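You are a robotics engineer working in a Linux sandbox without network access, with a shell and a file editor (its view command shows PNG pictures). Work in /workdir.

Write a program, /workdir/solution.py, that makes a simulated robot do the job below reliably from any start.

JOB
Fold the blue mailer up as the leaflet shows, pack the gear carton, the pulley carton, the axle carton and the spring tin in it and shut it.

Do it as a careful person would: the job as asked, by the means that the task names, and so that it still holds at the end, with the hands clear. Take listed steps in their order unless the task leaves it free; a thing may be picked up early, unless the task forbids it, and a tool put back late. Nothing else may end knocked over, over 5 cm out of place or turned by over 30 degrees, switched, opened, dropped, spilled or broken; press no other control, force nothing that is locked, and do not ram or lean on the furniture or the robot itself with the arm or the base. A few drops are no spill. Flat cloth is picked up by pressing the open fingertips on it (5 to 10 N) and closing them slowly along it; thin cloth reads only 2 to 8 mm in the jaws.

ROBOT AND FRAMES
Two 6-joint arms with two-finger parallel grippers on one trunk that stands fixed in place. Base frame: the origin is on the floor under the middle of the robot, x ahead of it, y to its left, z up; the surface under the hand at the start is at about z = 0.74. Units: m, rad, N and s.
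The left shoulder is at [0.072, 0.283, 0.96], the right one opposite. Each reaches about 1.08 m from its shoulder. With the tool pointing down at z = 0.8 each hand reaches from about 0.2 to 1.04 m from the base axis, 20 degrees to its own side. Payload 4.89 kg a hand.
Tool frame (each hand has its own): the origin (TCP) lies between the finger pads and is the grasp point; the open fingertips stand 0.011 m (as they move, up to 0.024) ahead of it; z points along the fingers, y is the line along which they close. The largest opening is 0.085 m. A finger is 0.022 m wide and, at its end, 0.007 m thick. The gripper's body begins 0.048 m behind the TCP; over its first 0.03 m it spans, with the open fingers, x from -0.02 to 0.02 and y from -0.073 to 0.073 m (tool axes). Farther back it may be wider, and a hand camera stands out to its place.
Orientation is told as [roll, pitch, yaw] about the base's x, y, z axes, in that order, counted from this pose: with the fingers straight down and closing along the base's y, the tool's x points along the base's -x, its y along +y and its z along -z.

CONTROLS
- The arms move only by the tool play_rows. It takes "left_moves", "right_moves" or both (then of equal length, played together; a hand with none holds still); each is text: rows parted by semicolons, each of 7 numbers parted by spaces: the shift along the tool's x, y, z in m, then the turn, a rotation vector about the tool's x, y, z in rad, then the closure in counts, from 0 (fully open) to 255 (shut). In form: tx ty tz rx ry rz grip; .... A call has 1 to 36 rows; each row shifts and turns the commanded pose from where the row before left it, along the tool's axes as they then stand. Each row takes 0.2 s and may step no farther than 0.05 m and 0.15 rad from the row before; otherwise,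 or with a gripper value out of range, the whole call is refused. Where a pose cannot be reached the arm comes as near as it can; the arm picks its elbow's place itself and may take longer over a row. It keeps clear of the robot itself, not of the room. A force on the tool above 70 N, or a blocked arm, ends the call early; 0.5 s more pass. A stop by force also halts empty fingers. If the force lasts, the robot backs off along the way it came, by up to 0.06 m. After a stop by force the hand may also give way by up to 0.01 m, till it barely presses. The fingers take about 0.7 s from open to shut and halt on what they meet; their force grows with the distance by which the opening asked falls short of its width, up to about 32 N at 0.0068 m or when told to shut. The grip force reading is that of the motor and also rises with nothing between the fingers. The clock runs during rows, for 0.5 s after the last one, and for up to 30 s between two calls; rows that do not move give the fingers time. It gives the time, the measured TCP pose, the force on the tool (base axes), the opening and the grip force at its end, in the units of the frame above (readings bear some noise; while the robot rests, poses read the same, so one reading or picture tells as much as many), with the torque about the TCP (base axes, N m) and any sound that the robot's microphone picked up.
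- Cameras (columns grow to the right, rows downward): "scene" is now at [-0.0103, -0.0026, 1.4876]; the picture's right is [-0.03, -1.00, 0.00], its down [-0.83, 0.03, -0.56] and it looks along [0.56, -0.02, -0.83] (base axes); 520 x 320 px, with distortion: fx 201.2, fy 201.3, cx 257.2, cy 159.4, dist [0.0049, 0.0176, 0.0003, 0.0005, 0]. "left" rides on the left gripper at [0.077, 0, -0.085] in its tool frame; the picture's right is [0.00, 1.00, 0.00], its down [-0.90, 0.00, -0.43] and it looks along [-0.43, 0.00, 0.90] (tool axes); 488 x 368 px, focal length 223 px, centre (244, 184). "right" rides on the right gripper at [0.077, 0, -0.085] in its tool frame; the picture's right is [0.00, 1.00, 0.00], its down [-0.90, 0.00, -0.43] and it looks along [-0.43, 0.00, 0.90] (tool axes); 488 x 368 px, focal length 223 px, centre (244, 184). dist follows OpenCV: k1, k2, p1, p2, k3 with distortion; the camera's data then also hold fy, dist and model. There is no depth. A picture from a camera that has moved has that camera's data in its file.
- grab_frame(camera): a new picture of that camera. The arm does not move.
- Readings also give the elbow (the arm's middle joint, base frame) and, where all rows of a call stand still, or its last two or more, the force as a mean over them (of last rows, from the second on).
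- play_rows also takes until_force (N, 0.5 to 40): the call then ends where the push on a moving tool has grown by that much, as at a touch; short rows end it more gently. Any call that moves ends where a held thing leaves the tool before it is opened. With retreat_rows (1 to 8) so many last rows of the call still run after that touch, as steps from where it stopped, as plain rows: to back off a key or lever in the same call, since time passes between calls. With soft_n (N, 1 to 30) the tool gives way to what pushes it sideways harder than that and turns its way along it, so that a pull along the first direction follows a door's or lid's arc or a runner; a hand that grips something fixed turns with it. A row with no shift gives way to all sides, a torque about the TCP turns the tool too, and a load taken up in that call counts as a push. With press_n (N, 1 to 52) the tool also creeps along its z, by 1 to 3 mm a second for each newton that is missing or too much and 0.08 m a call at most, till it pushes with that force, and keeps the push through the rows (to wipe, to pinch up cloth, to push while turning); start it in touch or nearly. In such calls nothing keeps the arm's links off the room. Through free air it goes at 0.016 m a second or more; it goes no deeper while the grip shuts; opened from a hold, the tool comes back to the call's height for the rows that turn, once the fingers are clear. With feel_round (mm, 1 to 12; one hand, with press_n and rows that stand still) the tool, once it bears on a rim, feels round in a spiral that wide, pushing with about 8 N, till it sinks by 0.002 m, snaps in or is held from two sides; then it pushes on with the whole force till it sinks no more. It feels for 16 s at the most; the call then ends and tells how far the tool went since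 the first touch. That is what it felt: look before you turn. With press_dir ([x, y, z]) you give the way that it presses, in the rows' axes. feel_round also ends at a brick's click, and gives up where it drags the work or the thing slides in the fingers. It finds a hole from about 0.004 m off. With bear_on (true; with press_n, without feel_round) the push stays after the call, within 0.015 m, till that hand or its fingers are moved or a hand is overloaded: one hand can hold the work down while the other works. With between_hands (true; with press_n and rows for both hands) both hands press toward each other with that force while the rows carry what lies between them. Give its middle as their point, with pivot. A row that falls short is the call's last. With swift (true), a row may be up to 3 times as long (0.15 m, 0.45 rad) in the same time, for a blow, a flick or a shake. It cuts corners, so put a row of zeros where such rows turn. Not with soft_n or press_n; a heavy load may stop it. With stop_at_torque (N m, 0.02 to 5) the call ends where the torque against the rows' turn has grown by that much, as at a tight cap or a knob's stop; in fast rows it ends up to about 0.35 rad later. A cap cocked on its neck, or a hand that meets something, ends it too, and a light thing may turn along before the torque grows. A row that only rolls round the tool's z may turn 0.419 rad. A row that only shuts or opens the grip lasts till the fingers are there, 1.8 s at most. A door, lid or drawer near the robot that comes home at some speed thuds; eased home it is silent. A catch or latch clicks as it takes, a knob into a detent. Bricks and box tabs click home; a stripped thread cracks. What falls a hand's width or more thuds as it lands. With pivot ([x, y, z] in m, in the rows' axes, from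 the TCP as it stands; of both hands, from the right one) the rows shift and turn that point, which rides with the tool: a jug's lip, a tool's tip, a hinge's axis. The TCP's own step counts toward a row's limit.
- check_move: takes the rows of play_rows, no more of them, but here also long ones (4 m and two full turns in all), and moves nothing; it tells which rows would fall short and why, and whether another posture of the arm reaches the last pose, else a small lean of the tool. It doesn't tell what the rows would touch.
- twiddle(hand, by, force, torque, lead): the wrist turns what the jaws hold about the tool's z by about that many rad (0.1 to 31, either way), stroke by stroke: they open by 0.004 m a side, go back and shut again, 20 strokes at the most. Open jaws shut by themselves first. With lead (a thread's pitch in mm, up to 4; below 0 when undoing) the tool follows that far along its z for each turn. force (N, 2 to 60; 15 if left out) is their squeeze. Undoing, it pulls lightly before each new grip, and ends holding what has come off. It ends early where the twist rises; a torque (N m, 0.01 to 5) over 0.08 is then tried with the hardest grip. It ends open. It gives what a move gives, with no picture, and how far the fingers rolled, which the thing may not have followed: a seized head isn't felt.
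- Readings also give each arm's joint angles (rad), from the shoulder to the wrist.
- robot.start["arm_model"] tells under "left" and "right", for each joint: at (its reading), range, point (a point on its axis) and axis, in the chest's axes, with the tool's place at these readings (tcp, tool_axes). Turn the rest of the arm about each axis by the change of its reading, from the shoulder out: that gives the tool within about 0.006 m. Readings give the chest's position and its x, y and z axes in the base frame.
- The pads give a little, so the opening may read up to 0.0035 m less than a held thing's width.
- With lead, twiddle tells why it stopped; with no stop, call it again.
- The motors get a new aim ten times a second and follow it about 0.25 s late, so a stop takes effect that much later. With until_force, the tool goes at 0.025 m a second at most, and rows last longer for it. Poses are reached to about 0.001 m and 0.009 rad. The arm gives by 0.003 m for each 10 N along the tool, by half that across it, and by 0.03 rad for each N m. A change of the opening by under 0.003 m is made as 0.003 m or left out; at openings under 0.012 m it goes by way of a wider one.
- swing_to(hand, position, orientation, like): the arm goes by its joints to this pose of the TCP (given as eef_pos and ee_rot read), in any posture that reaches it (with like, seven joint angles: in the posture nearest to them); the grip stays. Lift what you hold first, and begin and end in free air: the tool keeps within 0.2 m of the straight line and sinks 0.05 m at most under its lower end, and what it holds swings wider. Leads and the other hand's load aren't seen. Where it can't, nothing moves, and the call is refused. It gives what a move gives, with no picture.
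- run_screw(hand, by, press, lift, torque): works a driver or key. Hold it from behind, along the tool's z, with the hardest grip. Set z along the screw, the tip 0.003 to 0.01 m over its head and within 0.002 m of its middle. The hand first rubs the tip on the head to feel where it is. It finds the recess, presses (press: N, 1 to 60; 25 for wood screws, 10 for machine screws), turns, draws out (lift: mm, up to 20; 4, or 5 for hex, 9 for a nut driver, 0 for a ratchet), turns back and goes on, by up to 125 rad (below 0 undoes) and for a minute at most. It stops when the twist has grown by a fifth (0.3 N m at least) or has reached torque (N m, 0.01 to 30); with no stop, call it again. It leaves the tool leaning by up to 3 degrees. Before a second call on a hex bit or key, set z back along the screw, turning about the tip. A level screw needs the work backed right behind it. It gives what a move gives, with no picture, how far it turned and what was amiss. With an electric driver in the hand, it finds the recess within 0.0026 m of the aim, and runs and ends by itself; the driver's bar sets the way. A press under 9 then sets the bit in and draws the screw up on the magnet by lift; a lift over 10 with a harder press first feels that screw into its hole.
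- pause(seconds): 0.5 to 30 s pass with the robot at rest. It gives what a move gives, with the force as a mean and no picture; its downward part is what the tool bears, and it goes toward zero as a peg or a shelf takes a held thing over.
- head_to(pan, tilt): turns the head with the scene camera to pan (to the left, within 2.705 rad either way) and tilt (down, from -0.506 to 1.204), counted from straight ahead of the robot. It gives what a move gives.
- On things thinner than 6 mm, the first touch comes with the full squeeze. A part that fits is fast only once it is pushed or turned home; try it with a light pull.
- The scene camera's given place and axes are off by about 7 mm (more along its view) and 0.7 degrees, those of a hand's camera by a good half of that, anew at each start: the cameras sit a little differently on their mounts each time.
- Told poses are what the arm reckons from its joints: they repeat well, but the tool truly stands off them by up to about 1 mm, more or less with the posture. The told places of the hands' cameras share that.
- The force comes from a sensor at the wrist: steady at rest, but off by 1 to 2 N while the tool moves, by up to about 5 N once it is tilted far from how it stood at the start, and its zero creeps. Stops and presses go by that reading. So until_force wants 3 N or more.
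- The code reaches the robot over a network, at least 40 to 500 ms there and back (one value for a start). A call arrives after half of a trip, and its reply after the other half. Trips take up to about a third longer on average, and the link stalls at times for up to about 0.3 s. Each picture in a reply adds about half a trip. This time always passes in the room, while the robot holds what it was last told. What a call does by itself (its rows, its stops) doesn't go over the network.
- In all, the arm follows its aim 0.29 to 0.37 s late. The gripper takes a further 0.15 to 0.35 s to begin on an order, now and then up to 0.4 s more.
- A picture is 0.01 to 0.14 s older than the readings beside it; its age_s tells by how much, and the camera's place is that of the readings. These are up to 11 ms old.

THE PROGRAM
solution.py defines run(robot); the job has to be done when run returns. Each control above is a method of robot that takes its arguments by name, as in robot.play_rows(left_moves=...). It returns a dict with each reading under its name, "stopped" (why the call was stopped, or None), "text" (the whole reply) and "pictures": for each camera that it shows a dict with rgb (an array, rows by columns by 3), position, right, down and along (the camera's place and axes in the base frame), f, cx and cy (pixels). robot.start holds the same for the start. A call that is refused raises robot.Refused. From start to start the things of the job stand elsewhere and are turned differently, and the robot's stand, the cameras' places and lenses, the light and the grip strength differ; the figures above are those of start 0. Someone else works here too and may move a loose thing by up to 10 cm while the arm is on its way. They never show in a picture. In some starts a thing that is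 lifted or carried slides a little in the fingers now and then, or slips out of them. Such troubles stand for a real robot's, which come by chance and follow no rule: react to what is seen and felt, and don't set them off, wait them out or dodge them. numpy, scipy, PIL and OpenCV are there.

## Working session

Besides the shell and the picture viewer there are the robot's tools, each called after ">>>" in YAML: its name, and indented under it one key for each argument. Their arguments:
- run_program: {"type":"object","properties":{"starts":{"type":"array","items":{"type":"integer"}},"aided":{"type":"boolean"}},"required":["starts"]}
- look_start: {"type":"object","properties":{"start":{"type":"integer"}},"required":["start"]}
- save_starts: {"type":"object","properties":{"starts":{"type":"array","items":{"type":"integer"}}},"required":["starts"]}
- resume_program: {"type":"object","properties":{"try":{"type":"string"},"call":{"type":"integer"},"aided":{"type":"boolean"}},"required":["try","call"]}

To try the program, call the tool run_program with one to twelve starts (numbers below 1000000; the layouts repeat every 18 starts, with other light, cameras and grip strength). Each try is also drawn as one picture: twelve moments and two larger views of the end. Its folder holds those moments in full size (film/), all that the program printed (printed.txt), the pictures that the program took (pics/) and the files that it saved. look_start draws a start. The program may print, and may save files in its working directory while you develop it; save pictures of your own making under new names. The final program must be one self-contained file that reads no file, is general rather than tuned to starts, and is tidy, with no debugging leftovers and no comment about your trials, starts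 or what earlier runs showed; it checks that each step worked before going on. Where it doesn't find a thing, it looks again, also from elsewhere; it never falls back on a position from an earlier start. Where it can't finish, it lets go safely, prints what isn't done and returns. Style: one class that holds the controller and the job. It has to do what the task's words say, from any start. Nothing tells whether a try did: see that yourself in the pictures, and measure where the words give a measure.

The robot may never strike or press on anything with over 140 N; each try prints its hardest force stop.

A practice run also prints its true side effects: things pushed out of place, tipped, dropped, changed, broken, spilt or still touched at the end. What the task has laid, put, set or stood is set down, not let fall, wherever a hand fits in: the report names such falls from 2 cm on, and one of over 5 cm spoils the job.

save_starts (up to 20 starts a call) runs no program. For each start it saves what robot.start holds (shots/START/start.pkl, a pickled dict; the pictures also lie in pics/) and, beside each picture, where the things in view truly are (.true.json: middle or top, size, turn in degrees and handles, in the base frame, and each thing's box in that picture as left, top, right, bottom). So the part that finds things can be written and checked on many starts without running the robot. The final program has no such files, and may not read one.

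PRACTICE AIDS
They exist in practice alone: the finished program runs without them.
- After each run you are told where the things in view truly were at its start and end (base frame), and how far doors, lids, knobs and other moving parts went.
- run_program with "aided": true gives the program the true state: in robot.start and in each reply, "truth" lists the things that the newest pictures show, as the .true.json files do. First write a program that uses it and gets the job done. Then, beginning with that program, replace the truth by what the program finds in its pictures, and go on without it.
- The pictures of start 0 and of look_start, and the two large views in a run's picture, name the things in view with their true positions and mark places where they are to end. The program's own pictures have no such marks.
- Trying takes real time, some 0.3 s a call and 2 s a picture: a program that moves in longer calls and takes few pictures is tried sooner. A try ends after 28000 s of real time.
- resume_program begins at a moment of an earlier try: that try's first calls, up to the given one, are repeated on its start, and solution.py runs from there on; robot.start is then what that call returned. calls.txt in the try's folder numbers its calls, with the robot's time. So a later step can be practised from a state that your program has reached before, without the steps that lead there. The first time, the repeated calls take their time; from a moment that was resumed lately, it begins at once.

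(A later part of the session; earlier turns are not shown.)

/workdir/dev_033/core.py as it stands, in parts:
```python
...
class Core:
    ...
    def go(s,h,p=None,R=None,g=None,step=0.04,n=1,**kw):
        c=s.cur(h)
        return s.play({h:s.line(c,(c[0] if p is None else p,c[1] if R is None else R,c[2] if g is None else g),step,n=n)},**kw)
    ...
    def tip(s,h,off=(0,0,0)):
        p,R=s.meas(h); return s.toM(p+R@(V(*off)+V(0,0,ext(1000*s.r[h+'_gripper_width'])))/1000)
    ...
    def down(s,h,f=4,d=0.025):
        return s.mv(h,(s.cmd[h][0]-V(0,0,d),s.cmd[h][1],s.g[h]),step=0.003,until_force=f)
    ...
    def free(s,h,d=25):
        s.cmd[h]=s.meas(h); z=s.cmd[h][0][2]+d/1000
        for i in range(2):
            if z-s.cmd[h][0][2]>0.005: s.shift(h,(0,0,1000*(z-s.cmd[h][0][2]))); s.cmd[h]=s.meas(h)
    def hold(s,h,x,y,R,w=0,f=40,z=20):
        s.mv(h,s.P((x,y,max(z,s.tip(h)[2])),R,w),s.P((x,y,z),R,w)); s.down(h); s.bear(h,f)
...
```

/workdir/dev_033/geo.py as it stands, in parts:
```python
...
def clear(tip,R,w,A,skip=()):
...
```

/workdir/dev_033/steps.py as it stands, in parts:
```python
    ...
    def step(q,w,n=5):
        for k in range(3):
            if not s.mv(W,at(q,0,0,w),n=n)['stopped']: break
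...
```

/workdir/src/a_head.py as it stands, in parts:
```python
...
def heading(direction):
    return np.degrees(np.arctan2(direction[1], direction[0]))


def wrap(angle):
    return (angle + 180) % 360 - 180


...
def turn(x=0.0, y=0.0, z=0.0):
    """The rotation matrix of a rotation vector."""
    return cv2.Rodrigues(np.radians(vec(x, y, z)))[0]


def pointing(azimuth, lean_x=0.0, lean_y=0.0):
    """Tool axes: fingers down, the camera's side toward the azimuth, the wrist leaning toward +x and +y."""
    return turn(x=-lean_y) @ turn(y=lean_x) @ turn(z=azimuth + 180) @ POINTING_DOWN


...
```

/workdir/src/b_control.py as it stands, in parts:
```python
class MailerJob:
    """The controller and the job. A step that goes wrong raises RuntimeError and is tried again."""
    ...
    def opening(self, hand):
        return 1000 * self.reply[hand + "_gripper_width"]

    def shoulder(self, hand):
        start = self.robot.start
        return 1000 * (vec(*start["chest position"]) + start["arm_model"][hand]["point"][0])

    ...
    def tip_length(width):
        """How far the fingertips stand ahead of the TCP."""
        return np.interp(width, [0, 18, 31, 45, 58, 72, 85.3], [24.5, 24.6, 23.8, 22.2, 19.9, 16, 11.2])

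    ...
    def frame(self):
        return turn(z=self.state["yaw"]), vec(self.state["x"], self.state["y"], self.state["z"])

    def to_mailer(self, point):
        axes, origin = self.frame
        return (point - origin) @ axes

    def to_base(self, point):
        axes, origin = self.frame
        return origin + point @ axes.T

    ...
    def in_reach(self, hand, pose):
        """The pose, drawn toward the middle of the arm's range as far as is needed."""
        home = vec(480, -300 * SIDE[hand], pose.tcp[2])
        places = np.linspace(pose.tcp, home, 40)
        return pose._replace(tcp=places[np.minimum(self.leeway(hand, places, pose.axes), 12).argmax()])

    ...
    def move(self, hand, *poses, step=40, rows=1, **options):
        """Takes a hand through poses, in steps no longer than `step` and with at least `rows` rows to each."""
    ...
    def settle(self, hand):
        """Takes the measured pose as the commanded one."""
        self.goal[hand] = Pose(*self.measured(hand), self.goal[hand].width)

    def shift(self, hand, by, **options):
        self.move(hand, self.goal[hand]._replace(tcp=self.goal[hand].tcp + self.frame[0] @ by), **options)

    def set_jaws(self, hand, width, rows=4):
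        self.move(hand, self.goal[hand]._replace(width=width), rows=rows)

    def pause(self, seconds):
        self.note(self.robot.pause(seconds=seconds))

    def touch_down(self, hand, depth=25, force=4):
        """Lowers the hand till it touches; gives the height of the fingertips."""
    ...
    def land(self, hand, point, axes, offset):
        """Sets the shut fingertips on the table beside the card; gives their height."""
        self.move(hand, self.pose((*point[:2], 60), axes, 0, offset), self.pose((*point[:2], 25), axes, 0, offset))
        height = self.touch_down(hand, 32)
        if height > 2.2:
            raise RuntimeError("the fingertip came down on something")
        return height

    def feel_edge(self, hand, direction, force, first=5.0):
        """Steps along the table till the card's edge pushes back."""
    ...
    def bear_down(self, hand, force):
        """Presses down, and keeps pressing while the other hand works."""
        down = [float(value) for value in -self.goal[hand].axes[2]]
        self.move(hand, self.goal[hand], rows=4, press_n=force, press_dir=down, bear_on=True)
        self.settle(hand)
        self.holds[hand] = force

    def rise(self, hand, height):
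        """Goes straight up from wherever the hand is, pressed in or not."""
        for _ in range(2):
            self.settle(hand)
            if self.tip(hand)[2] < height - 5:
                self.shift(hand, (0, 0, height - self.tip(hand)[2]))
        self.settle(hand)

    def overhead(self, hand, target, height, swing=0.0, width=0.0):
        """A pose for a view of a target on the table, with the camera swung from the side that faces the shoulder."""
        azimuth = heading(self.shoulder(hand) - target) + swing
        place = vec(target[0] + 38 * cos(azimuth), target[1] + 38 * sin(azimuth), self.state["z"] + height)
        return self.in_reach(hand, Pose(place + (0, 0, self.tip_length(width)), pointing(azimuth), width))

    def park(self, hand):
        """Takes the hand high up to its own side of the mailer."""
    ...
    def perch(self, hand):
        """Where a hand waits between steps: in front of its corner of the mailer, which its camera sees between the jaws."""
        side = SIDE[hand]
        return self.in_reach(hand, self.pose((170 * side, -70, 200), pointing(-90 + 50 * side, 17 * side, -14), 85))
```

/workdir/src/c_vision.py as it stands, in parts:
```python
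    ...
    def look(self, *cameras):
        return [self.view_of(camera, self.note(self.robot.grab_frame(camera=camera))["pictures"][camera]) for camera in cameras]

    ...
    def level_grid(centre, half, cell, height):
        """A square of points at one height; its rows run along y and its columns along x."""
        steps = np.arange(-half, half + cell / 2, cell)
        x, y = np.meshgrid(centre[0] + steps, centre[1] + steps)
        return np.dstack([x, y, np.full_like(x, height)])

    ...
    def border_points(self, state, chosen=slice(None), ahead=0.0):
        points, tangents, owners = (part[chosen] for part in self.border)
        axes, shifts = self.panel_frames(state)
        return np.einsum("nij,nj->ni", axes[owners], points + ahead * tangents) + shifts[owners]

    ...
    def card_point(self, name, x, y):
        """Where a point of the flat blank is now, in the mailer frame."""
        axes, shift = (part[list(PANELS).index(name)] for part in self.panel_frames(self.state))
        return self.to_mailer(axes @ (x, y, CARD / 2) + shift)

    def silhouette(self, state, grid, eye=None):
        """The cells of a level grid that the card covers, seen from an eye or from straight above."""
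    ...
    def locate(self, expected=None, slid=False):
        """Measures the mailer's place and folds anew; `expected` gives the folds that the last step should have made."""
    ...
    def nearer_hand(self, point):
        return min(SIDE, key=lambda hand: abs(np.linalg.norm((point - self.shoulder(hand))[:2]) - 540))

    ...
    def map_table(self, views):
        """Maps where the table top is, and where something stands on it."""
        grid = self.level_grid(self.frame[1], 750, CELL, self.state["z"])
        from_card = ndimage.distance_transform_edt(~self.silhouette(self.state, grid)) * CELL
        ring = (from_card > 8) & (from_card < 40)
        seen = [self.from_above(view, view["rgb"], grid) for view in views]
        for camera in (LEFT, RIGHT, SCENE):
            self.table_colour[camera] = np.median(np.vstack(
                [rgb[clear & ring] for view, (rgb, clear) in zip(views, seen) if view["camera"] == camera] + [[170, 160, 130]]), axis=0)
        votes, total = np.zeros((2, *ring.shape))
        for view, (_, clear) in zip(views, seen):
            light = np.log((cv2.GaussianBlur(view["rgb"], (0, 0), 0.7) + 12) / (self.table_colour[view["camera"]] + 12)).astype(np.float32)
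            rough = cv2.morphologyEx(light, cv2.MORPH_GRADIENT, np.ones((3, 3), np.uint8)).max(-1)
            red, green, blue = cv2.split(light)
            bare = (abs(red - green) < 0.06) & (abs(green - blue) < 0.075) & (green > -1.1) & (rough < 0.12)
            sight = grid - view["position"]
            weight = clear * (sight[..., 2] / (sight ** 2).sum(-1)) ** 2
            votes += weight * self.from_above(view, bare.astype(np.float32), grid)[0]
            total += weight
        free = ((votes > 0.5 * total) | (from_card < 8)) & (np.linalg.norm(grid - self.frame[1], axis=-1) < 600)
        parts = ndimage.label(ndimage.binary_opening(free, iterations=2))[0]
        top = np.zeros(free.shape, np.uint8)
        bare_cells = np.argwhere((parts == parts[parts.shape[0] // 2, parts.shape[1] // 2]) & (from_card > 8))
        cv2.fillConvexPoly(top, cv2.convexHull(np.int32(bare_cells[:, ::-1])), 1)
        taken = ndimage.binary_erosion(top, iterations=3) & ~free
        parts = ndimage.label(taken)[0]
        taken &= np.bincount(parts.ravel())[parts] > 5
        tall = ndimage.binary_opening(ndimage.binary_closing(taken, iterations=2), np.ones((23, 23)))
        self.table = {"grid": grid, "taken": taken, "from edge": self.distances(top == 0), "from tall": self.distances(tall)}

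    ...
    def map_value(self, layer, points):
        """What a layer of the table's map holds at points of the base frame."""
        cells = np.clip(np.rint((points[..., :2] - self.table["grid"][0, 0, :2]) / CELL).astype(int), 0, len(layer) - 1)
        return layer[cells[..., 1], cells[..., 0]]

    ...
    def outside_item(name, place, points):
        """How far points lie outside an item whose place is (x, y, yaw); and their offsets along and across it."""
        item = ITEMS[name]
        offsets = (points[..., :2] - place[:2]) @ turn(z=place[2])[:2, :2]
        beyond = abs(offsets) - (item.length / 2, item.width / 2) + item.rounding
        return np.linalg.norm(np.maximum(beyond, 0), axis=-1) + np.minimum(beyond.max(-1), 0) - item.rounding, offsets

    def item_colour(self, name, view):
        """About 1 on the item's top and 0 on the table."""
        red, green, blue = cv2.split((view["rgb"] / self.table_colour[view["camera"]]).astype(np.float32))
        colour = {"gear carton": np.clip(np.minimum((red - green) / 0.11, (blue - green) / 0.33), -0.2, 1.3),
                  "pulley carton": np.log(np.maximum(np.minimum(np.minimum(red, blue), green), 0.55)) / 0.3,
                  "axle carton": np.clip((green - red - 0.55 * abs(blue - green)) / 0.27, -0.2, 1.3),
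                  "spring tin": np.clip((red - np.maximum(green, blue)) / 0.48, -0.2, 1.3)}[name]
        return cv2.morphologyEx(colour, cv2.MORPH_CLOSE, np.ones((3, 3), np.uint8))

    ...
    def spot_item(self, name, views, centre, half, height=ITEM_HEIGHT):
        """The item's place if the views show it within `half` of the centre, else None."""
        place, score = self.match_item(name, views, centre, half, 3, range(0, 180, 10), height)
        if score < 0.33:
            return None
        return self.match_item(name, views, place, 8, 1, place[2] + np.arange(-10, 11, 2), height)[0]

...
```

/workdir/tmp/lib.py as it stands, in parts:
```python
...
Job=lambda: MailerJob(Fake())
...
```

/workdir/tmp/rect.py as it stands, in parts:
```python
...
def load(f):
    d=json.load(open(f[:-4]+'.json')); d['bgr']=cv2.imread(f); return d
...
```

```bash
cd /workdir && sed -i 's|0.55)) / 0.3,|0.55)) / 0.5,|; s|(red - np.maximum(green, blue)) / 0.48|(red - np.maximum(green, blue)) / 0.54|; s|if score < 0.33:|if score < 0.36:|' src/c_vision.py && cat > src/d_plan.py <<'E'
    # ---------------------------------------------------------------- making room

    def stages(self):
        """For each stage of the work, its most awkward poses and the spots where a fingertip lands on the table."""
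        def pinch(side):
            return [(HAND[side], (45 * side, -61.5, 38), pointing(90 - 90 * side, 20 * side))]

        def ears(side):
            return [(HAND[side], *self.ear_contact(side, *where)) for where in ((1, -36, 100), (1, 60), (-1, -36, 100), (-1, 90))]

        def wall(side):
            return [(HAND[side], (x * side, 0, z), pointing(-90)) for x, z in ((250, 0), (250, 60), (100, 15), (100, 110))]

        def wing(side):
            return [(HAND[side], (x * side, y, z), pointing(90 + 90 * side, 62 * side)) for x, y, z in ((188, 114, 163), (75, 50, 135))]

        return {
            "walls": ([(LEFT, (-178, 0, 0), pointing(180, -30)), (RIGHT, (-119, 233, 60), pointing(20)),
                       (RIGHT, (-119, 80, 170), pointing(0, -10, 15)), (RIGHT, (-85, -132, 0), pointing(0)),
                       (RIGHT, (-78, -60, 55), pointing(0, 0, -12)), (RIGHT, (-70, 115, 50), pointing(0, 0, 40)),
                       (RIGHT, (-70, 150, 150), pointing(0, 0, 25))], [(-122, 240), (-85, -137)]),
            "right ears": (pinch(-1) + ears(1), []),
            "left side": (pinch(1) + ears(-1) + wall(-1), [(-253, 0)]),
            "right side": (pinch(-1) + wall(1) + wing(1), [(253, 0)]),
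            "lid flaps": (pinch(1) + wing(-1) + [(LEFT, (0, 61, 294), pointing(180)), (LEFT, (0, 150, 155), pointing(180, 0, -29))], []),
            "shutting": ([(RIGHT, (110, -5, 66), pointing(0, 17)), (LEFT, (0, 115, 260), pointing(180, 0, 18)),
                          (LEFT, (0, -74, 68), pointing(180, 0, -25)), (LEFT, (42, 0, 5), pointing(180))], []),
        }

    def outline(self):
        """Points round the mailer's panels, in the mailer frame."""
        return np.unique(np.round(self.to_mailer(self.border_points(self.state)) * (1, 1, 0) / 6) * 6, axis=0)[::2]

    def from_items(self, names):
        """The distance of each cell of the map from the named items."""
        distances = [self.outside_item(name, self.items[name], self.table["grid"])[0] for name in names if name in self.items]
        return np.min(distances + [np.full(self.table["taken"].shape, 1000.0)], axis=0)

    def plan_slide(self, stage):
        """The cheapest way, as places (x, y, yaw), to where the stage can be worked; staying is a way of one place."""
        stages, outline = self.stages(), self.outline()
        later = list(stages)[list(stages).index(stage) + 1:]
        from_taken, from_items = self.distances(self.table["taken"]), self.from_items(ITEMS)
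        from_edge, from_tall = self.table["from edge"], self.table["from tall"]
        origins = self.level_grid(self.frame[1], 300, 10, self.state["z"])
        yaws = self.state["yaw"] + np.arange(-180, 181, 5)
        crossing, staying = np.full((2, len(yaws), *origins.shape[:2]), 1e4)

        def shortfall(layer, points, wanted):
            return np.maximum(wanted - self.map_value(layer, origins[:, :, None] + points @ axes.T).min(-1), 0)

        def awkwardness(name):
            poses, landings = stages[name]
            leeway = np.min([self.leeway(hand, origins + axes @ (point - 24.5 * tool[:, 2]), axes @ tool) for hand, point, tool in poses], axis=0)
            cost = np.maximum(36 - leeway, 0) ** 2 / 14
            cost += shortfall(from_tall, np.array([point - 266 * tool[:, 2] for _, point, tool in poses if tool[2, 2] > -0.8] or [(0, 0, 0)]), 30)
            for x, y in landings:
                spot = vec(x, y, 0)[None]
                cost += 4 * shortfall(from_edge, spot, 25) + 4 * shortfall(from_taken, spot, 35) + 2 * shortfall(from_tall, spot, 70)
                cost += 8 * (shortfall(from_items, spot, 28) > 0)
            return cost

        floor = np.array([(x, y, 0) for x in (-108, 108) for y in (-61.5, 61.5)])
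        for index, yaw in enumerate(yaws):
            if abs(yaw + 80) > max(abs(self.state["yaw"] + 80), 55) + 11:
                continue
            axes = turn(z=yaw)
            crossing[index] = (0.2 + 0.15 * shortfall(from_taken, outline, 22) ** 2 + 0.12 * shortfall(from_items, outline, 8)
                               + shortfall(from_edge, 0.75 * floor, 15))
            staying[index] = (awkwardness(stage) + sum(np.minimum(awkwardness(name) / 4, 8) for name in later)
                              + 2 * shortfall(from_edge, floor, 15) + 2 * shortfall(from_tall, outline, 20) + 10)
        here = tuple(size // 2 for size in crossing.shape)
        staying[here] -= 10
        cost = np.full(crossing.shape, np.inf)
        cost[here] = 0
        for _ in range(70):
            cost = np.minimum(cost, crossing + np.minimum(ndimage.minimum_filter(cost, 3) + 0.1, ndimage.minimum_filter(
                cost, footprint=ndimage.generate_binary_structure(3, 1))))
        way = [np.unravel_index((cost + staying).argmin(), cost.shape)]
        while way[-1] != here:
            corner = np.maximum(np.subtract(way[-1], 1), 0)
            around = cost[tuple(slice(low, i + 2) for low, i in zip(corner, way[-1]))]
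            way.append(tuple(corner + np.unravel_index(around.argmin(), around.shape)))
        return np.array([(*origins[row, column, :2], yaws[index]) for index, row, column in reversed(way)])

    def needed_room(self, way, stages):
        """The distance of each cell of the map from where the mailer will pass and the fingertips will land."""
        grid = self.table["grid"]
        swept = np.any([self.silhouette({**self.state, "x": x, "y": y, "yaw": yaw}, grid) for x, y, yaw in way], axis=0)
        landings = [way[-1, :2] + turn(z=way[-1, 2])[:2, :2] @ spot for name in stages for spot in self.stages()[name][1]]
        return np.min([self.distances(swept)] + [np.linalg.norm(grid[..., :2] - spot, axis=-1) - 22 for spot in landings], axis=0)

    def make_room(self, stage):
        """Slides the mailer to where both arms can work on it, and sets aside the items that are in the way."""
        names = list(self.stages())
        for _ in range(14):
            way = self.plan_slide(stage)
            room = self.needed_room(way, [stage])
            wanted = 6 if len(way) > 1 else -np.inf
            in_the_way = [name for name in self.items if abs(self.to_mailer(vec(*self.items[name][:2], 0))[:2] / (100, 60)).max() > 1
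                          and (room[self.from_items([name]) < 0].min() < wanted or any(
                              self.outside_item(name, self.items[name], self.to_base(vec(*spot, 0)))[0] < 28
                              for spot in self.stages()[stage][1] if len(way) == 1))]
            if not in_the_way and len(way) == 1:
                return
            for hand in SIDE:
                self.park(hand)
            for name in in_the_way:
                self.set_aside(name, self.needed_room(way, names[names.index(stage):]))
            if not in_the_way:
                self.slide(way[:9])

    def slide(self, way):
        """Presses two fingertips on the mailer's floor and takes it along a way."""
        start = self.frame[1]
        hand = self.nearer_hand(vec(*way[len(way) // 2, :2], 0))
        flat = self.state["back"] < 30
        azimuth = heading(self.shoulder(hand) - start) - way[len(way) // 2, 2] if flat else -90
        axes, spot = pointing(azimuth), vec(0, 0 if flat else -12, 0)
        self.move(hand, self.in_reach(hand, self.pose(spot + (0, -30, 300), axes, 70)), self.pose(spot + (0, 0, 130), axes, 70),
                  self.pose(spot + (0, 0, 30), axes, 70))
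        if self.touch_down(hand, 32) > 14:
            raise RuntimeError("the fingertips missed the mailer's floor")
        self.shift(hand, (0, 0, -3.5))
        held = self.to_mailer(self.goal[hand].tcp)
        way = np.vstack([way[:1], (way[:-2] + way[1:-1] + way[2:]) / 3, way[-1:]])
        self.move(hand, *[Pose(vec(x, y, start[2]) + turn(z=yaw) @ held, turn(z=yaw) @ axes, 70) for x, y, yaw in way[1:]], rows=2)
        self.state.update(zip(("x", "y", "yaw"), way[-1]))
        self.rise(hand, 220)
        self.locate(slid=True)

E
cat > src/e_fold.py <<'E'
    # ---------------------------------------------------------------- holding

    def hold_panel(self):
        """The left hand presses the flat left side on the table."""
        axes = pointing(180, -30)
        self.move(LEFT, self.pose((-178, 0, 120), axes, 70), self.pose((-178, 0, 25), axes, 70))
        self.touch_down(LEFT, 30)
        self.bear_down(LEFT, 45)

    def hold_wall(self, side, force, x=45, lean=20):
        """The hand of this side pinches the front wall and presses it down."""
        hand, axes = HAND[side], pointing(90 - 90 * side, lean * side)
        grip = self.card_point("front", x * side, -98)
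        self.move(hand, self.pose(grip + (30 * side, 0, 92), axes, 35), self.pose(grip, axes, 35))
        self.move(hand, self.pose(grip, axes), rows=6)
        if self.opening(hand) > 6:
            raise RuntimeError("the jaws did not close on the front wall")
        self.bear_down(hand, force)

    def hold_rim(self):
        """The right hand presses on the rim of the right wall, clear of the lid."""
        axes, offset = pointing(0, 17), (-3, 0, 0)
        self.move(RIGHT, self.pose((135, -5, 125), axes, 50, offset), self.pose((109.5, -5, 78), axes, 50, offset))
        if self.touch_down(RIGHT, 20) < 62:
            raise RuntimeError("the fingertips missed the rim")
        self.bear_down(RIGHT, 25)

    def let_go(self, hand):
        self.holds.pop(hand, None)
        self.settle(hand)
        if self.goal[hand].width < 30:
            self.set_jaws(hand, 30)
        self.rise(hand, 150)
        self.move(hand, self.perch(hand))

    # ---------------------------------------------------------------- front and back walls

    def lift_back(self):
        """Lifts the lid by the edge of its left wing, and so bends the back wall up."""
        x, offset, inward = -119, (0, 5.5, 0), vec(sin(20), -cos(20), 0)

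        def arc(angle, radius):
            return vec(x, 61.5 + radius * cos(angle), 1.5 + radius * sin(angle))

        def on_edge(angle, radius, depth, lean=0.0):
            axes = pointing(np.interp(angle, [10, 60], [20, 0]), -np.interp(angle, [0, 30], [0, 10]), lean)
            return self.pose(arc(angle, radius) - depth * vec(0, sin(lean), cos(lean)), axes, 0, offset)

        def on_face(angle, radius):
            axes = pointing(0, -10, np.interp(angle, [90, 120], [15, 0]))
            return self.pose(arc(angle, radius) + 1.5 * vec(0, sin(angle), -cos(angle)), axes, 0, offset)

        edge = self.card_point("left wing", x, 229.5)
        self.move(RIGHT, self.in_reach(RIGHT, self.pose((x + 40, 120, max(150, edge[2] + 130)), pointing(0))))
        if edge[2] < 18:
            ground = self.land(RIGHT, vec(x, 229, 0) - 6 * inward, pointing(20), offset)
            self.feel_edge(RIGHT, inward, 7)
            radius = self.tip(RIGHT, offset)[1] - 61.5
            self.move(RIGHT, *[on_edge(angle, radius - 3 - max(angle - 10, 0) / 10, 2 + angle / 10)
                               for angle in (1, 2, 4, 6, 8, 10, 13, 16, 20, 24, 28, *[31] * 16)])
            self.move(RIGHT, *[on_edge(angle, radius + out, depth)
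                               for angle, out, depth in ((24, 2, 4), (18, 8, 5), (10, 6, 8), (7, 3, 8), (0, 2, 1 - ground))], step=10)
            self.feel_edge(RIGHT, inward, 4.5, first=2.5)
            start, radius = 2.4, self.tip(RIGHT, offset)[1] - 63.5
        else:
            start, radius = heading(edge[1:] - (61.5, 1.5)), min(np.hypot(edge[1] - 61.5, edge[2] - 1.5) - 1, 166)
            self.move(RIGHT, on_edge(start, radius + 12, -50), on_edge(start, radius + 12, 8), on_edge(start, radius, 8), step=20)
        self.move(RIGHT, *[on_edge(angle, radius, 8, np.interp(angle, [15, 55], [0, 15]))
                           for angle in (3.4, 5.4, 7.4, 10.4, 14.4, 19.4, 25.4, 31.4, 37.4, 46, 52, 58, 66) if angle > start])
        self.move(RIGHT, *[on_face(angle, radius - 7 - (angle - 66) / 20) for angle in (72, 80, 90, 100, 110, 120, 130, 140)], step=15)
        self.pause(5)
        self.move(RIGHT, *[on_face(angle, radius - 10) for angle in (125, 110, 95, 80, 68)])
        self.move(RIGHT, *[self.in_reach(RIGHT, self.pose(point, pointing(0))) for point in ((x - 30, 125, 270), (-60, 60, 290))])
        return {"back": 67, "lid": 16}

    def raise_front(self):
        """Lifts the front wall by its edge, then bends it far over so that it springs back upright."""
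        x, offset, axes = -85, (0, -5.5, 0), pointing(0)

        def arc(angle, radius):
            return vec(x, -61.5 - radius * cos(angle), 1.5 + radius * sin(angle))

        def on_edge(angle, radius, depth):
            return self.pose(arc(angle, radius) - (0, 0, depth), axes, 0, offset)

        def on_face(angle, inward=0.0):
            point = arc(angle, 52) + vec(inward, -1.5 * sin(angle), -1.5 * cos(angle))
            return self.pose(point, pointing(0, 0, -np.interp(angle, [70, 110], [0, 15])), 0, offset)

        start = self.state["front"]
        self.move(RIGHT, self.pose((x, -135, 120), axes, 0, offset))
        if start < 8:
            ground = self.land(RIGHT, (x, -130), axes, offset)
            self.feel_edge(RIGHT, vec(0, 1, 0), 14)
            radius = -66 - self.tip(RIGHT, offset)[1]
            self.move(RIGHT, *[on_edge(angle, radius, 2 + angle / 20) for angle in range(3, 40, 3)], *[on_edge(39, radius, 4)] * 12)
            self.move(RIGHT, on_edge(30, 66, 4), on_edge(15, 70, 4), self.pose((x, -130, ground + 1.5), axes, 0, offset))
            start = 0
        else:
            self.move(RIGHT, on_edge(max(min(start, 70), 12), 78, 13), step=20)
        self.move(RIGHT, *[on_edge(angle, np.interp(angle, [12, 50], [62, 61]), np.interp(angle, [12, 50], [13, 9]))
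                           for angle in (12, 16, 20, 25, 30, 35, 40, 45, 50) if angle > start])
        self.move(RIGHT, *[on_edge(60, 62, 9)] * (start < 60), on_edge(70, 63, 10), on_face(80), on_face(90),
                  *[on_face(angle, np.interp(angle, [100, 140], [0, 15])) for angle in (100, 110, 120, 130, 140, 150, 162)], rows=2)
        self.pause(7)
        self.move(RIGHT, *[on_face(angle) for angle in (140, 120, 100, 80)],
                  self.pose((x, -100, 60), axes, 0, offset), self.pose((x, -100, 130), axes, 0, offset))
        return {"front": 90, "left front ear": -23, "right front ear": -23}

    def press_back(self):
        """Reaches behind the lid and bends the back wall far over, so that it springs back upright."""
        x, offset = -70, (0, 5.5, 0)

        def on_face(angle, lean):
            point = (x, 61.5 + 52 * cos(angle) + 1.5 * sin(angle), 1.5 + 52 * sin(angle) - 1.5 * cos(angle))
            return self.pose(point, pointing(0, 0, lean), 0, offset)

        def above(y, z, lean):
            return self.in_reach(RIGHT, self.pose((x, y, z), pointing(0, 0, lean)))

        self.move(RIGHT, self.pose((100, -60, 290), pointing(0)), above(20, 285, 0), above(150, 270, 0), above(150, 150, 25),
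                  self.pose((x, 115, 50), pointing(0, 0, 38), 0, offset), on_face(60, 40))
        self.move(RIGHT, *[on_face(angle, np.interp(angle, [75, 90, 110, 125], [40, 32, 18, 5]))
                           for angle in (70, 80, 90, 100, 115, 125, 135, 145, 153, 162)], rows=2)
        self.pause(7)
        self.move(RIGHT, on_face(140, 5), on_face(120, 15), on_face(100, 30), on_face(80, 40),
                  self.pose((x, 130, 60), pointing(0, 0, 35)), above(150, 150, 20), above(130, 280, 0),
                  self.pose((120, 0, 290), pointing(0)))
        return {"back": 91, "lid": 13, "front": 88, "left back ear": -17, "right back ear": -17}

    def straighten_lid(self):
        """Pinches the right wing and bends the lid back, so that it stands upright and leaves room for the hands."""
        def at(back, lid, width=0.0, twist=0.0, up=70.0):
            tilt = back + lid - 90
            point = (125 + 0.18 * (up - 70), 61.5 + 63 * cos(back) - up * sin(tilt), 1.5 + 63 * sin(back) + up * cos(tilt))
            return self.pose(point, pointing(0, 10, twist - tilt), width)

        back, lid = self.state["back"], self.state["lid"]
        self.move(RIGHT, self.pose((160, -30, 280), pointing(0), 70), at(back, lid, 70, up=190), at(back, lid, 70, up=71))
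        self.move(RIGHT, at(back, lid, up=71), rows=6)
        self.move(RIGHT, at(85, lid - 8, twist=8, up=67), at(85, -5, twist=9, up=66), *[at(85, -13, twist=10, up=66)] * 12, step=10)
        self.move(RIGHT, at(90, -3, up=67), *[at(99, 2, twist=3, up=68)] * 5, at(90, 0, up=69), step=10)
        self.move(RIGHT, at(90, 0, 50), rows=5)
        self.move(RIGHT, at(90, 0, 50, up=150))
        return {"back": 87, "lid": 0}

    # ---------------------------------------------------------------- ears and side walls

    @staticmethod
    def ear_contact(side, end, fold, back_off=0.0):
        """Where the shut fingertips are, and the tool's axes, when they have pushed an ear to an angle."""
        along, normal = vec(side * cos(fold), -end * sin(fold), 0), vec(side * sin(fold), end * cos(fold), 0)
        if end < 0:
            azimuth, lean_x, lean_y = -90, np.interp(fold, [0, 90, 150], [10, 14, 5]), np.interp(fold, [100, 145], [0, 9])
        else:
            azimuth, lean_x, lean_y = (np.interp(fold, [0, 30, 60, 90], values)
                                       for values in ([0, -30, -60, -90], [38, 33, 16, 6], [0, -14, -22, -16]))
        axes = pointing(azimuth if side > 0 else 180 - azimuth, side * lean_x, lean_y)
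        corners = np.array([(a * x, b * y, -z) for x, y, z in ((11, 5.5, 0), (7.5, 12, 9.5), (11, 5.5, 30), (7.5, 12, 30))
                            for a in (1, -1) for b in (1, -1)])
        hinge = vec(105 * side, 61.5 * end, np.interp(fold, [0, 100], [34, 16]))
        stand_off = CARD / 2 - (corners @ axes.T @ normal).min()
        return hinge + np.interp(fold, [30, 90], [41, 45]) * along + stand_off * normal - back_off * axes[:, 2], axes

    def fold_ear(self, side, end):
        """Sweeps an ear far into the box, so that it springs back square to its wall."""
        hand, wall = HAND[side], "back" if end > 0 else "front"

        def at(fold, back_off=0.0):
            return self.pose(*self.ear_contact(side, end, fold, back_off))

        start = min(self.state[f"{hand} {wall} ear"] - 19, 55)
        start = -36 if start < 0 else start
        if end > 0:
            self.move(hand, self.in_reach(hand, self.pose((235 * side, 105 if start < 0 else 0, 200), pointing(90 - 90 * side, 20 * side))))
        self.move(hand, at(start, 100), at(start))
        self.move(hand, *[at(fold) for fold in np.linspace(-20, 152, 16) if fold > start], step=10)
        self.pause(6)
        self.move(hand, at(130), at(110), at(90), at(72), at(72, 90))
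        return {f"{hand} {wall} ear": 89}

    def roll_side(self, side):
        """Stands the outer wall up by the side's edge, then closes the jaws over it to roll the inner wall in."""
        hand, axes, inward = HAND[side], pointing(-90), vec(-side, 0, 0)
        facing = np.sign(axes[:, 1] @ inward)

        def chain(outer, rolled, along):
            """The point (|x|, z) on the inner wall's outside, for the outer wall's angle and the sum of the next two."""
            angles = vec(outer, outer + min(0.7 * rolled, 97), outer + rolled, outer + rolled - 90)
            return vec(108, 1.5) + vec(cos(angles), sin(angles)) @ (63.3, 6.9, along, 1.5)

        def at(point, face=5.5, depth=0.0, width=0.0):
            return self.pose((side * point[0], 0, point[1] - depth), axes, width, (0, facing * (face + width / 2), 0))

        height = self.card_point(f"{hand} inner wall", 238.5 * side, 0)[2]
        self.move(hand, at((255, 130)))
        if height < 10:
            ground = self.land(hand, (245 * side, 0), axes, (0, 5.5 * facing, 0))
            self.feel_edge(hand, inward, 6)
            found = vec(side * self.tip(hand, (0, 5.5 * facing, 0))[0] - 239.7, ground)
            self.move(hand, *[at(chain(outer, rolled, 61.5) + found - (1.7, 0.5)) for outer, rolled in (
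                (1, 2), (2, 5), (3, 9), (3, 14), (3, 20), (3, 27), (3, 34), (3, 42), (3, 50))])
            self.pause(6)
            self.move(hand, *[at(chain(3, rolled, 61.5) + found) for rolled in (40, 30, 20)], at((245, 24)), at((247, 4)), step=10)
            height = 0
        else:
            self.move(hand, at((255, np.clip(height - 22, 4, 70))))
        lift = [(chain(outer, rolled, 61.5), 11.5, 20)
                for outer, rolled in ((0, 21), (3, 27), (6, 35), (10, 43), (14, 51), (18, 59), (22, 68))]
        lift += [(chain(outer, 70, 51), 11.5, 9.5) for outer in (30, 40, 50)]
        self.move(hand, *[at(*where) for where in lift if where[0][1] > min(height, 90)],
                  *[at(chain(outer, 72, 40)) for outer in (60, 70, 80, 86, 91)], step=10)
        self.move(hand, at(chain(89, 75, 40), width=10), *[at(chain(89, 76, 40 + 0.17 * width), 0, 0, width)
                                                         for width in (20, 30, 40, 50, 60, 70)], rows=4)
        for rolled in (90, 105, 120, 132, 144, 152, 159):
            point = chain(90, rolled, 52)
            self.move(hand, at(point, 0, 0, 110 + np.interp(rolled, [90, 120], [5, 0]) - point[0]), rows=6)
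            if self.force(hand)[2] > 20:
                raise RuntimeError(f"the {hand} inner wall jams")
        for width in (22, 17, 12):
            self.move(hand, at((109.8 - width, 15.5), 0, 0, width), rows=6)
        self.move(hand, at((104.5, 15.5), 0), rows=8)
        self.move(hand, self.pose((104.5 * side, 0, 14), axes, 30), rows=5)
        self.move(hand, self.pose((104.5 * side, 0, 110), axes, 30))
        self.move(hand, self.pose((101 * side, 0, 100), axes), self.pose((101 * side, 0, 76), axes), rows=4)
        self.touch_down(hand)
        self.shift(hand, (0, 0, -10.5), step=1)
        self.rise(hand, 120)
        return {f"{hand} outer wall": 89.6, f"{hand} rim": 92, f"{hand} inner wall": 87}

    # ---------------------------------------------------------------- the lid

    def on_lid(self, lid, x, up, forward=0.0):
        """A point given from the lid's crease, along the lid and out of its inner face, for its lean from upright."""
        crease = self.card_point("back", 0, 124.5)
        return vec(x, crease[1] - up * sin(lid) - forward * cos(lid), crease[2] + up * cos(lid) - forward * sin(lid))

    def lid_lean(self):
        return self.state["back"] + self.state["lid"] - 90

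    def fold_wing(self, side, top=158):
        """One finger pushes the wing round; then the jaws squeeze wing and lid together."""
        hand, lid = HAND[side], self.lid_lean()
        axes, front = turn(x=lid) @ pointing(90 + 90 * side, 62 * side), turn(x=lid) @ (0, -1, 0)
        facing = np.sign(axes[:, 1] @ front)
        corners = np.array([(a * x, facing * y, -z) for x, y, z in ((11, 0, 0), (11, 5.5, 0), (7.5, 12, 9.5)) for a in (1, -1)])

        def at(x, forward, width, back_off=0.0):
            return self.pose(self.on_lid(lid, side * x, 70, forward) - back_off * axes[:, 2], axes, width, (0, facing * width / 2, 0))

        def on_wing(fold, radius, width, give=0.0):
            stand_off = CARD / 2 - (corners @ axes.T @ (vec(side * sin(fold), 0, 0) - cos(fold) * front)).min()
            return at(97 + radius * cos(fold) + stand_off * sin(fold), give + radius * sin(fold) - stand_off * cos(fold), width)

        start = self.state[f"{hand} wing"]
        self.move(hand, self.in_reach(hand, self.pose((225 * side, 50, 220), pointing(-90 - 45 * side, 20 * side), 60)))
        if start < 20:
            self.move(hand, at(135, -24, 60, 60), at(132, -22, 60))
        else:
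            pose = on_wing(min(start, 90) - 15, 42, 62)
            self.move(hand, pose._replace(tcp=pose.tcp - 80 * pose.axes[:, 2]), pose)
        self.move(hand, *[on_wing(fold, np.interp(fold, [0, 45, 100], [35, 38, 42]), 60, np.interp(fold, [0, 8, 45, 100], [0, 9, 10, 6]))
                          for fold in (0, 8, 16, 25, 35, 45, 55, 70, 85, 100) if start < 20 or fold > min(start, 90)], step=6)
        for fold in (112, 124, 134, 143, 151, top):
            width = 42 * sin(fold) + 4.5 + np.interp(fold, [112, 135], [6, 1])
            self.move(hand, on_wing(fold, 42, width, np.interp(fold, [100, 134], [6, 0])), rows=6)
        self.pause(6)
        self.move(hand, on_wing(140, 42, 38), on_wing(120, 42, 50), on_wing(95, 42, 62), rows=5)
        pose = on_wing(80, 42, 62)
        self.move(hand, pose, pose._replace(tcp=pose.tcp - 80 * pose.axes[:, 2]),
                  self.in_reach(hand, self.pose((225 * side, 20, 220), pointing(-90 - 45 * side, 20 * side), 62)))
        return {f"{hand} wing": 92.5}

    def crease_tuck(self):
        """Pinches the tuck flap and creases it while taking the lid back, which also opens the box for packing."""
        def at(lid, tuck, twist=0.0, width=0.0, along=38.0):
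            point = self.on_lid(lid, 0, 119.7) + along * vec(0, -sin(lid + tuck), cos(lid + tuck))
            return self.pose(point, pointing(180, 0, -(lid + tuck + twist)), width)

        lid, tuck = self.lid_lean(), self.state["tuck"]
        self.move(LEFT, self.in_reach(LEFT, self.pose((-170, -40, 300), pointing(200), 70)), at(lid, tuck, 0, 70, 110), at(lid, tuck, 0, 70, 40))
        self.move(LEFT, at(lid, tuck, along=40), rows=6)
        path = [at(*angles) for angles in ((-3, 12, 14), (-12, 28, 10), (-30, 50, 6), (-48, 72, 4), (-62, 88, 3)) if angles[1] > tuck + 5]
        self.move(LEFT, at(lid, tuck, 8, along=37), *path, step=8)
        self.pause(6)
        self.move(LEFT, at(-48, 70), at(-34, 52), step=10)
        self.move(LEFT, at(-34, 52, 0, 50), rows=5)
        self.move(LEFT, at(-34, 52, 0, 50, 110), self.in_reach(LEFT, self.pose((-120, 0, 290), pointing(200), 50)))
        return {"lid": 58.6 - self.state["back"], "tuck": 50.6}

    def shut_lid(self):
        """A finger on the tuck flap brings the lid down and steers the flap behind the front wall; then it presses the lid home."""
        def at(lid, tuck, stand_off):
            angle = lid + tuck
            lean = np.interp(angle, [20, 90, 170], [18, 0, -25])
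            along, face = (35, 5.5) if angle + lean < 90 else (24, -5.5)
            point = (self.on_lid(lid, 0, 119.7) + along * vec(0, -sin(angle), cos(angle))
                     + (CARD / 2 + stand_off) * vec(0, cos(angle), sin(angle)) + face * vec(0, cos(lean), -sin(lean)))
            return self.pose(point, pointing(180, 0, lean))

        lid, tuck, axes = self.lid_lean(), self.state["tuck"], pointing(180)
        if lid < 70:
            behind = at(lid, tuck, 14)
            self.move(LEFT, self.in_reach(LEFT, self.pose((-110, -20, 290), axes)),
                      self.in_reach(LEFT, behind._replace(tcp=behind.tcp + (0, 0, 55))), behind)
            path = ((lid + 5, tuck, 0), (-10, 53, -1), (5, 55, -1), (18, 68, -1.5), (30, 80, -2), (38, 90, -3), (45, 100, -4),
                    (50, 108, -5), (55, 114, -5), (62, 115, -5), (69, 112, -4), (76, 106, -3))
            self.move(LEFT, *[at(angle, max(fold, tuck), press) for angle, fold, press in path if angle > lid], step=6)
            self.move(LEFT, at(76, 104, 0), at(76, 104, 12), step=4)
        self.move(LEFT, self.pose((0, -75, 125), axes), self.pose((0, -45, 125), axes), self.pose((0, -45, 105), axes))
        self.touch_down(LEFT, 45, 15)
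        self.pause(4)
        self.rise(LEFT, 150)
        return {"lid": 181 - self.state["back"], "tuck": 88}

E
cat > src/f_pack.py <<'E'
    # ---------------------------------------------------------------- the items

    def item_place(self, name):
        """The item's middle in the mailer frame."""
        return self.to_mailer(vec(*self.items[name][:2], self.state["z"]))

    def in_mailer(self, name):
        return name in self.items and (abs(self.item_place(name)[:2]) < (100, 60)).all()

    def see_item(self, name, views, half):
        """Updates the item's place if the views show it near where it was; says whether they do."""
        height = ITEM_HEIGHT + CARD * self.in_mailer(name)
        place = self.spot_item(name, views, self.items[name], half, height) if name in self.items else None
        if place is not None:
            self.items[name] = place
        return place is not None

    def search_item(self, name):
        """Looks all over the table for an item, from above each part of it in turn."""
        for hand in SIDE:
            self.park(hand)
        last = self.items.get(name, self.to_base(vec(-280, 0, 0)))
        for target, swing in ((last, 0), (last, 70), (self.frame[1], 0), (self.to_base(vec(-260, -150, 0)), -40),
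                              (self.to_base(vec(-260, 170, 0)), 40), (self.to_base(vec(260, 0, 0)), 0)):
            target = vec(*target[:2], self.state["z"])
            hand = self.nearer_hand(target)
            self.move(hand, self.overhead(hand, target, 300, swing, 85))
            place = self.spot_item(name, self.look(hand, SCENE), target, 300)
            self.park(hand)
            if place is not None:
                self.items[name] = place
                return
        raise RuntimeError(f"the {name} was not found")

    def grips(self, name, any_way=False):
        """The ways to take an item, the roomiest first, as (clearance of the fingers, hand, azimuth, width)."""
        item, place = ITEMS[name], self.items[name]
        centre = vec(*place[:2], self.state["z"] + 27)
        standing = self.to_base(np.array([point for point in self.to_mailer(self.border_points(self.state)) if point[2] > 30] or [(0, 0, 0)]))
        clearance = np.minimum(self.from_items(set(ITEMS) - {name}), self.distances(self.table["taken"]))
        turns = range(0, 360, 20) if item.rounding else (0, 90, 180, 270) if any_way and item.length < 75 else (item.grip_turn, item.grip_turn + 180)
        ways = []
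        for hand in SIDE:
            for angle in turns:
                width, azimuth = item.length if angle % 180 == 0 else item.width, place[2] + angle + 90
                axes = pointing(azimuth)
                fingers = centre + np.outer((-1, 1), axes[:, 1]) * (width / 2 + 12)
                knuckles = centre + np.outer((-1, 0, 1), axes[:, 1]) * 60
                room = min(self.map_value(clearance, fingers).min() - 11, self.map_value(self.table["from tall"], knuckles).min() - 40,
                           np.linalg.norm((standing[:, None] - knuckles)[..., :2], axis=-1).min() - 22 if standing[:, 2].max() > centre[2] else 99,
                           min(self.leeway(hand, centre + (0, 0, up), axes) for up in (0, 120)) - 10)
                preference = -abs(wrap(azimuth - heading(self.shoulder(hand) - centre))) / 60 - np.linalg.norm(centre - self.shoulder(hand)) / 50
                ways.append((min(room, 14) + preference, room, hand, azimuth, width))
        return [way[1:] for way in sorted(ways, reverse=True)]

    def pick(self, name, any_way=False):
        """Takes an item and lifts it; gives the hand and the width held."""
        if name not in self.items:
            self.search_item(name)
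        hand = self.grips(name, any_way)[0][1]

        def over(height):
            _, _, azimuth, width = next(way for way in self.grips(name, any_way) if way[1] == hand)
            tcp = vec(*self.items[name][:2], self.state["z"] + height + self.tip_length(width))
            return Pose(tcp, pointing(azimuth), min(width + 14, 85)), width

        pose = over(150)[0]
        self.move(hand, self.in_reach(hand, pose._replace(tcp=vec(*pose.tcp[:2], max(pose.tcp[2], self.goal[hand].tcp[2])))), pose)
        for height in (150, 90, 90, 90):
            before = self.items[name]
            if not self.see_item(name, self.look(hand, SCENE) if height > 100 else self.look(hand), 130):
                self.search_item(name)
                raise RuntimeError(f"the {name} was not where it had been")
            moved = np.linalg.norm(self.items[name][:2] - before[:2])
            if height < 100 and moved < 8:
                break
            self.move(hand, over(90)[0])
        pose, width = over(28)
        self.move(hand, pose)
        self.touch_down(hand, 25.5, 6)
        if self.goal[hand].tcp[2] > pose.tcp[2] - 19:
            raise RuntimeError(f"a finger came down on something beside the {name}")
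        self.set_jaws(hand, width - 6, 5)
        self.shift(hand, (0, 0, 30), step=10)
        self.check_grip(hand, name, width)
        return hand, width

    def check_grip(self, hand, name, width):
        if not width - 4.2 < self.opening(hand) < width + 3:
            raise RuntimeError(f"the {name} is not in the jaws")

    def carry(self, hand, name, width, *stops):
        """Takes the held item through stops (point of the mailer frame, azimuth)."""
        for point, azimuth in stops:
            self.move(hand, self.pose(point, pointing(azimuth), width)._replace(width=self.goal[hand].width), step=30)
            self.check_grip(hand, name, width)

    def set_down(self, hand, name, width):
        """Lowers the held item till it stands, and lets go."""
        self.touch_down(hand, 26)
        jaws = heading(self.goal[hand].axes[:, 1])
        self.items[name] = vec(*self.goal[hand].tcp[:2], jaws + (90 if width < ITEMS[name].length else 0))
        self.set_jaws(hand, width + 7)
        self.shift(hand, (0, 0, 90))
        self.see_item(name, self.look(hand), 30)

    def set_aside(self, name, from_work):
        """Puts an item on a free spot of the table nearby; `from_work` maps the distance from what must stay free."""
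        def once():
            hand, width = self.pick(name, any_way=True)
            grid, axes = self.table["grid"], self.goal[hand].axes
            room = np.min([from_work, self.from_items(set(ITEMS) - {name}) - 8, self.distances(self.table["taken"]) - 8,
                           self.table["from edge"] + 12, self.table["from tall"] - 30]
                          + [45 + self.leeway(hand, grid + (0, 0, up), axes) for up in (25, 175)], axis=0)
            score = np.minimum(room, 64) - np.linalg.norm(grid[..., :2] - self.items[name][:2], axis=-1) / 25
            spot, azimuth = self.to_mailer(grid.reshape(-1, 3)[score.argmax()]), heading(axes[:, 0]) - self.state["yaw"]
            height = (0, 0, 45 if self.state["back"] < 30 else 100)
            self.carry(hand, name, width, (self.item_place(name) + height, azimuth), (spot + height, azimuth), (spot + (0, 0, 18), azimuth))
            self.set_down(hand, name, width)
            self.park(hand)

        self.attempt(f"setting the {name} aside", once)

    def push_item(self, name):
        """Pushes an item along the mailer's floor to its slot, with the shut fingertips."""
        hand, axes, slot = LEFT, pointing(-90), vec(*ITEMS[name].slot, 0)
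        place = self.item_place(name)
        direction = np.sign(slot - place) * (abs(slot - place) == abs(slot - place).max())
        behind = place - np.arange(70)[:, None] * direction
        reach = (self.outside_item(name, self.items[name], self.to_base(behind))[0] < 0).sum() + abs(direction) @ (5.5, 11, 0)
        start, end = (np.clip(point, (-50, -36, 0), (52, 32, 0)) + (0, 0, 8)
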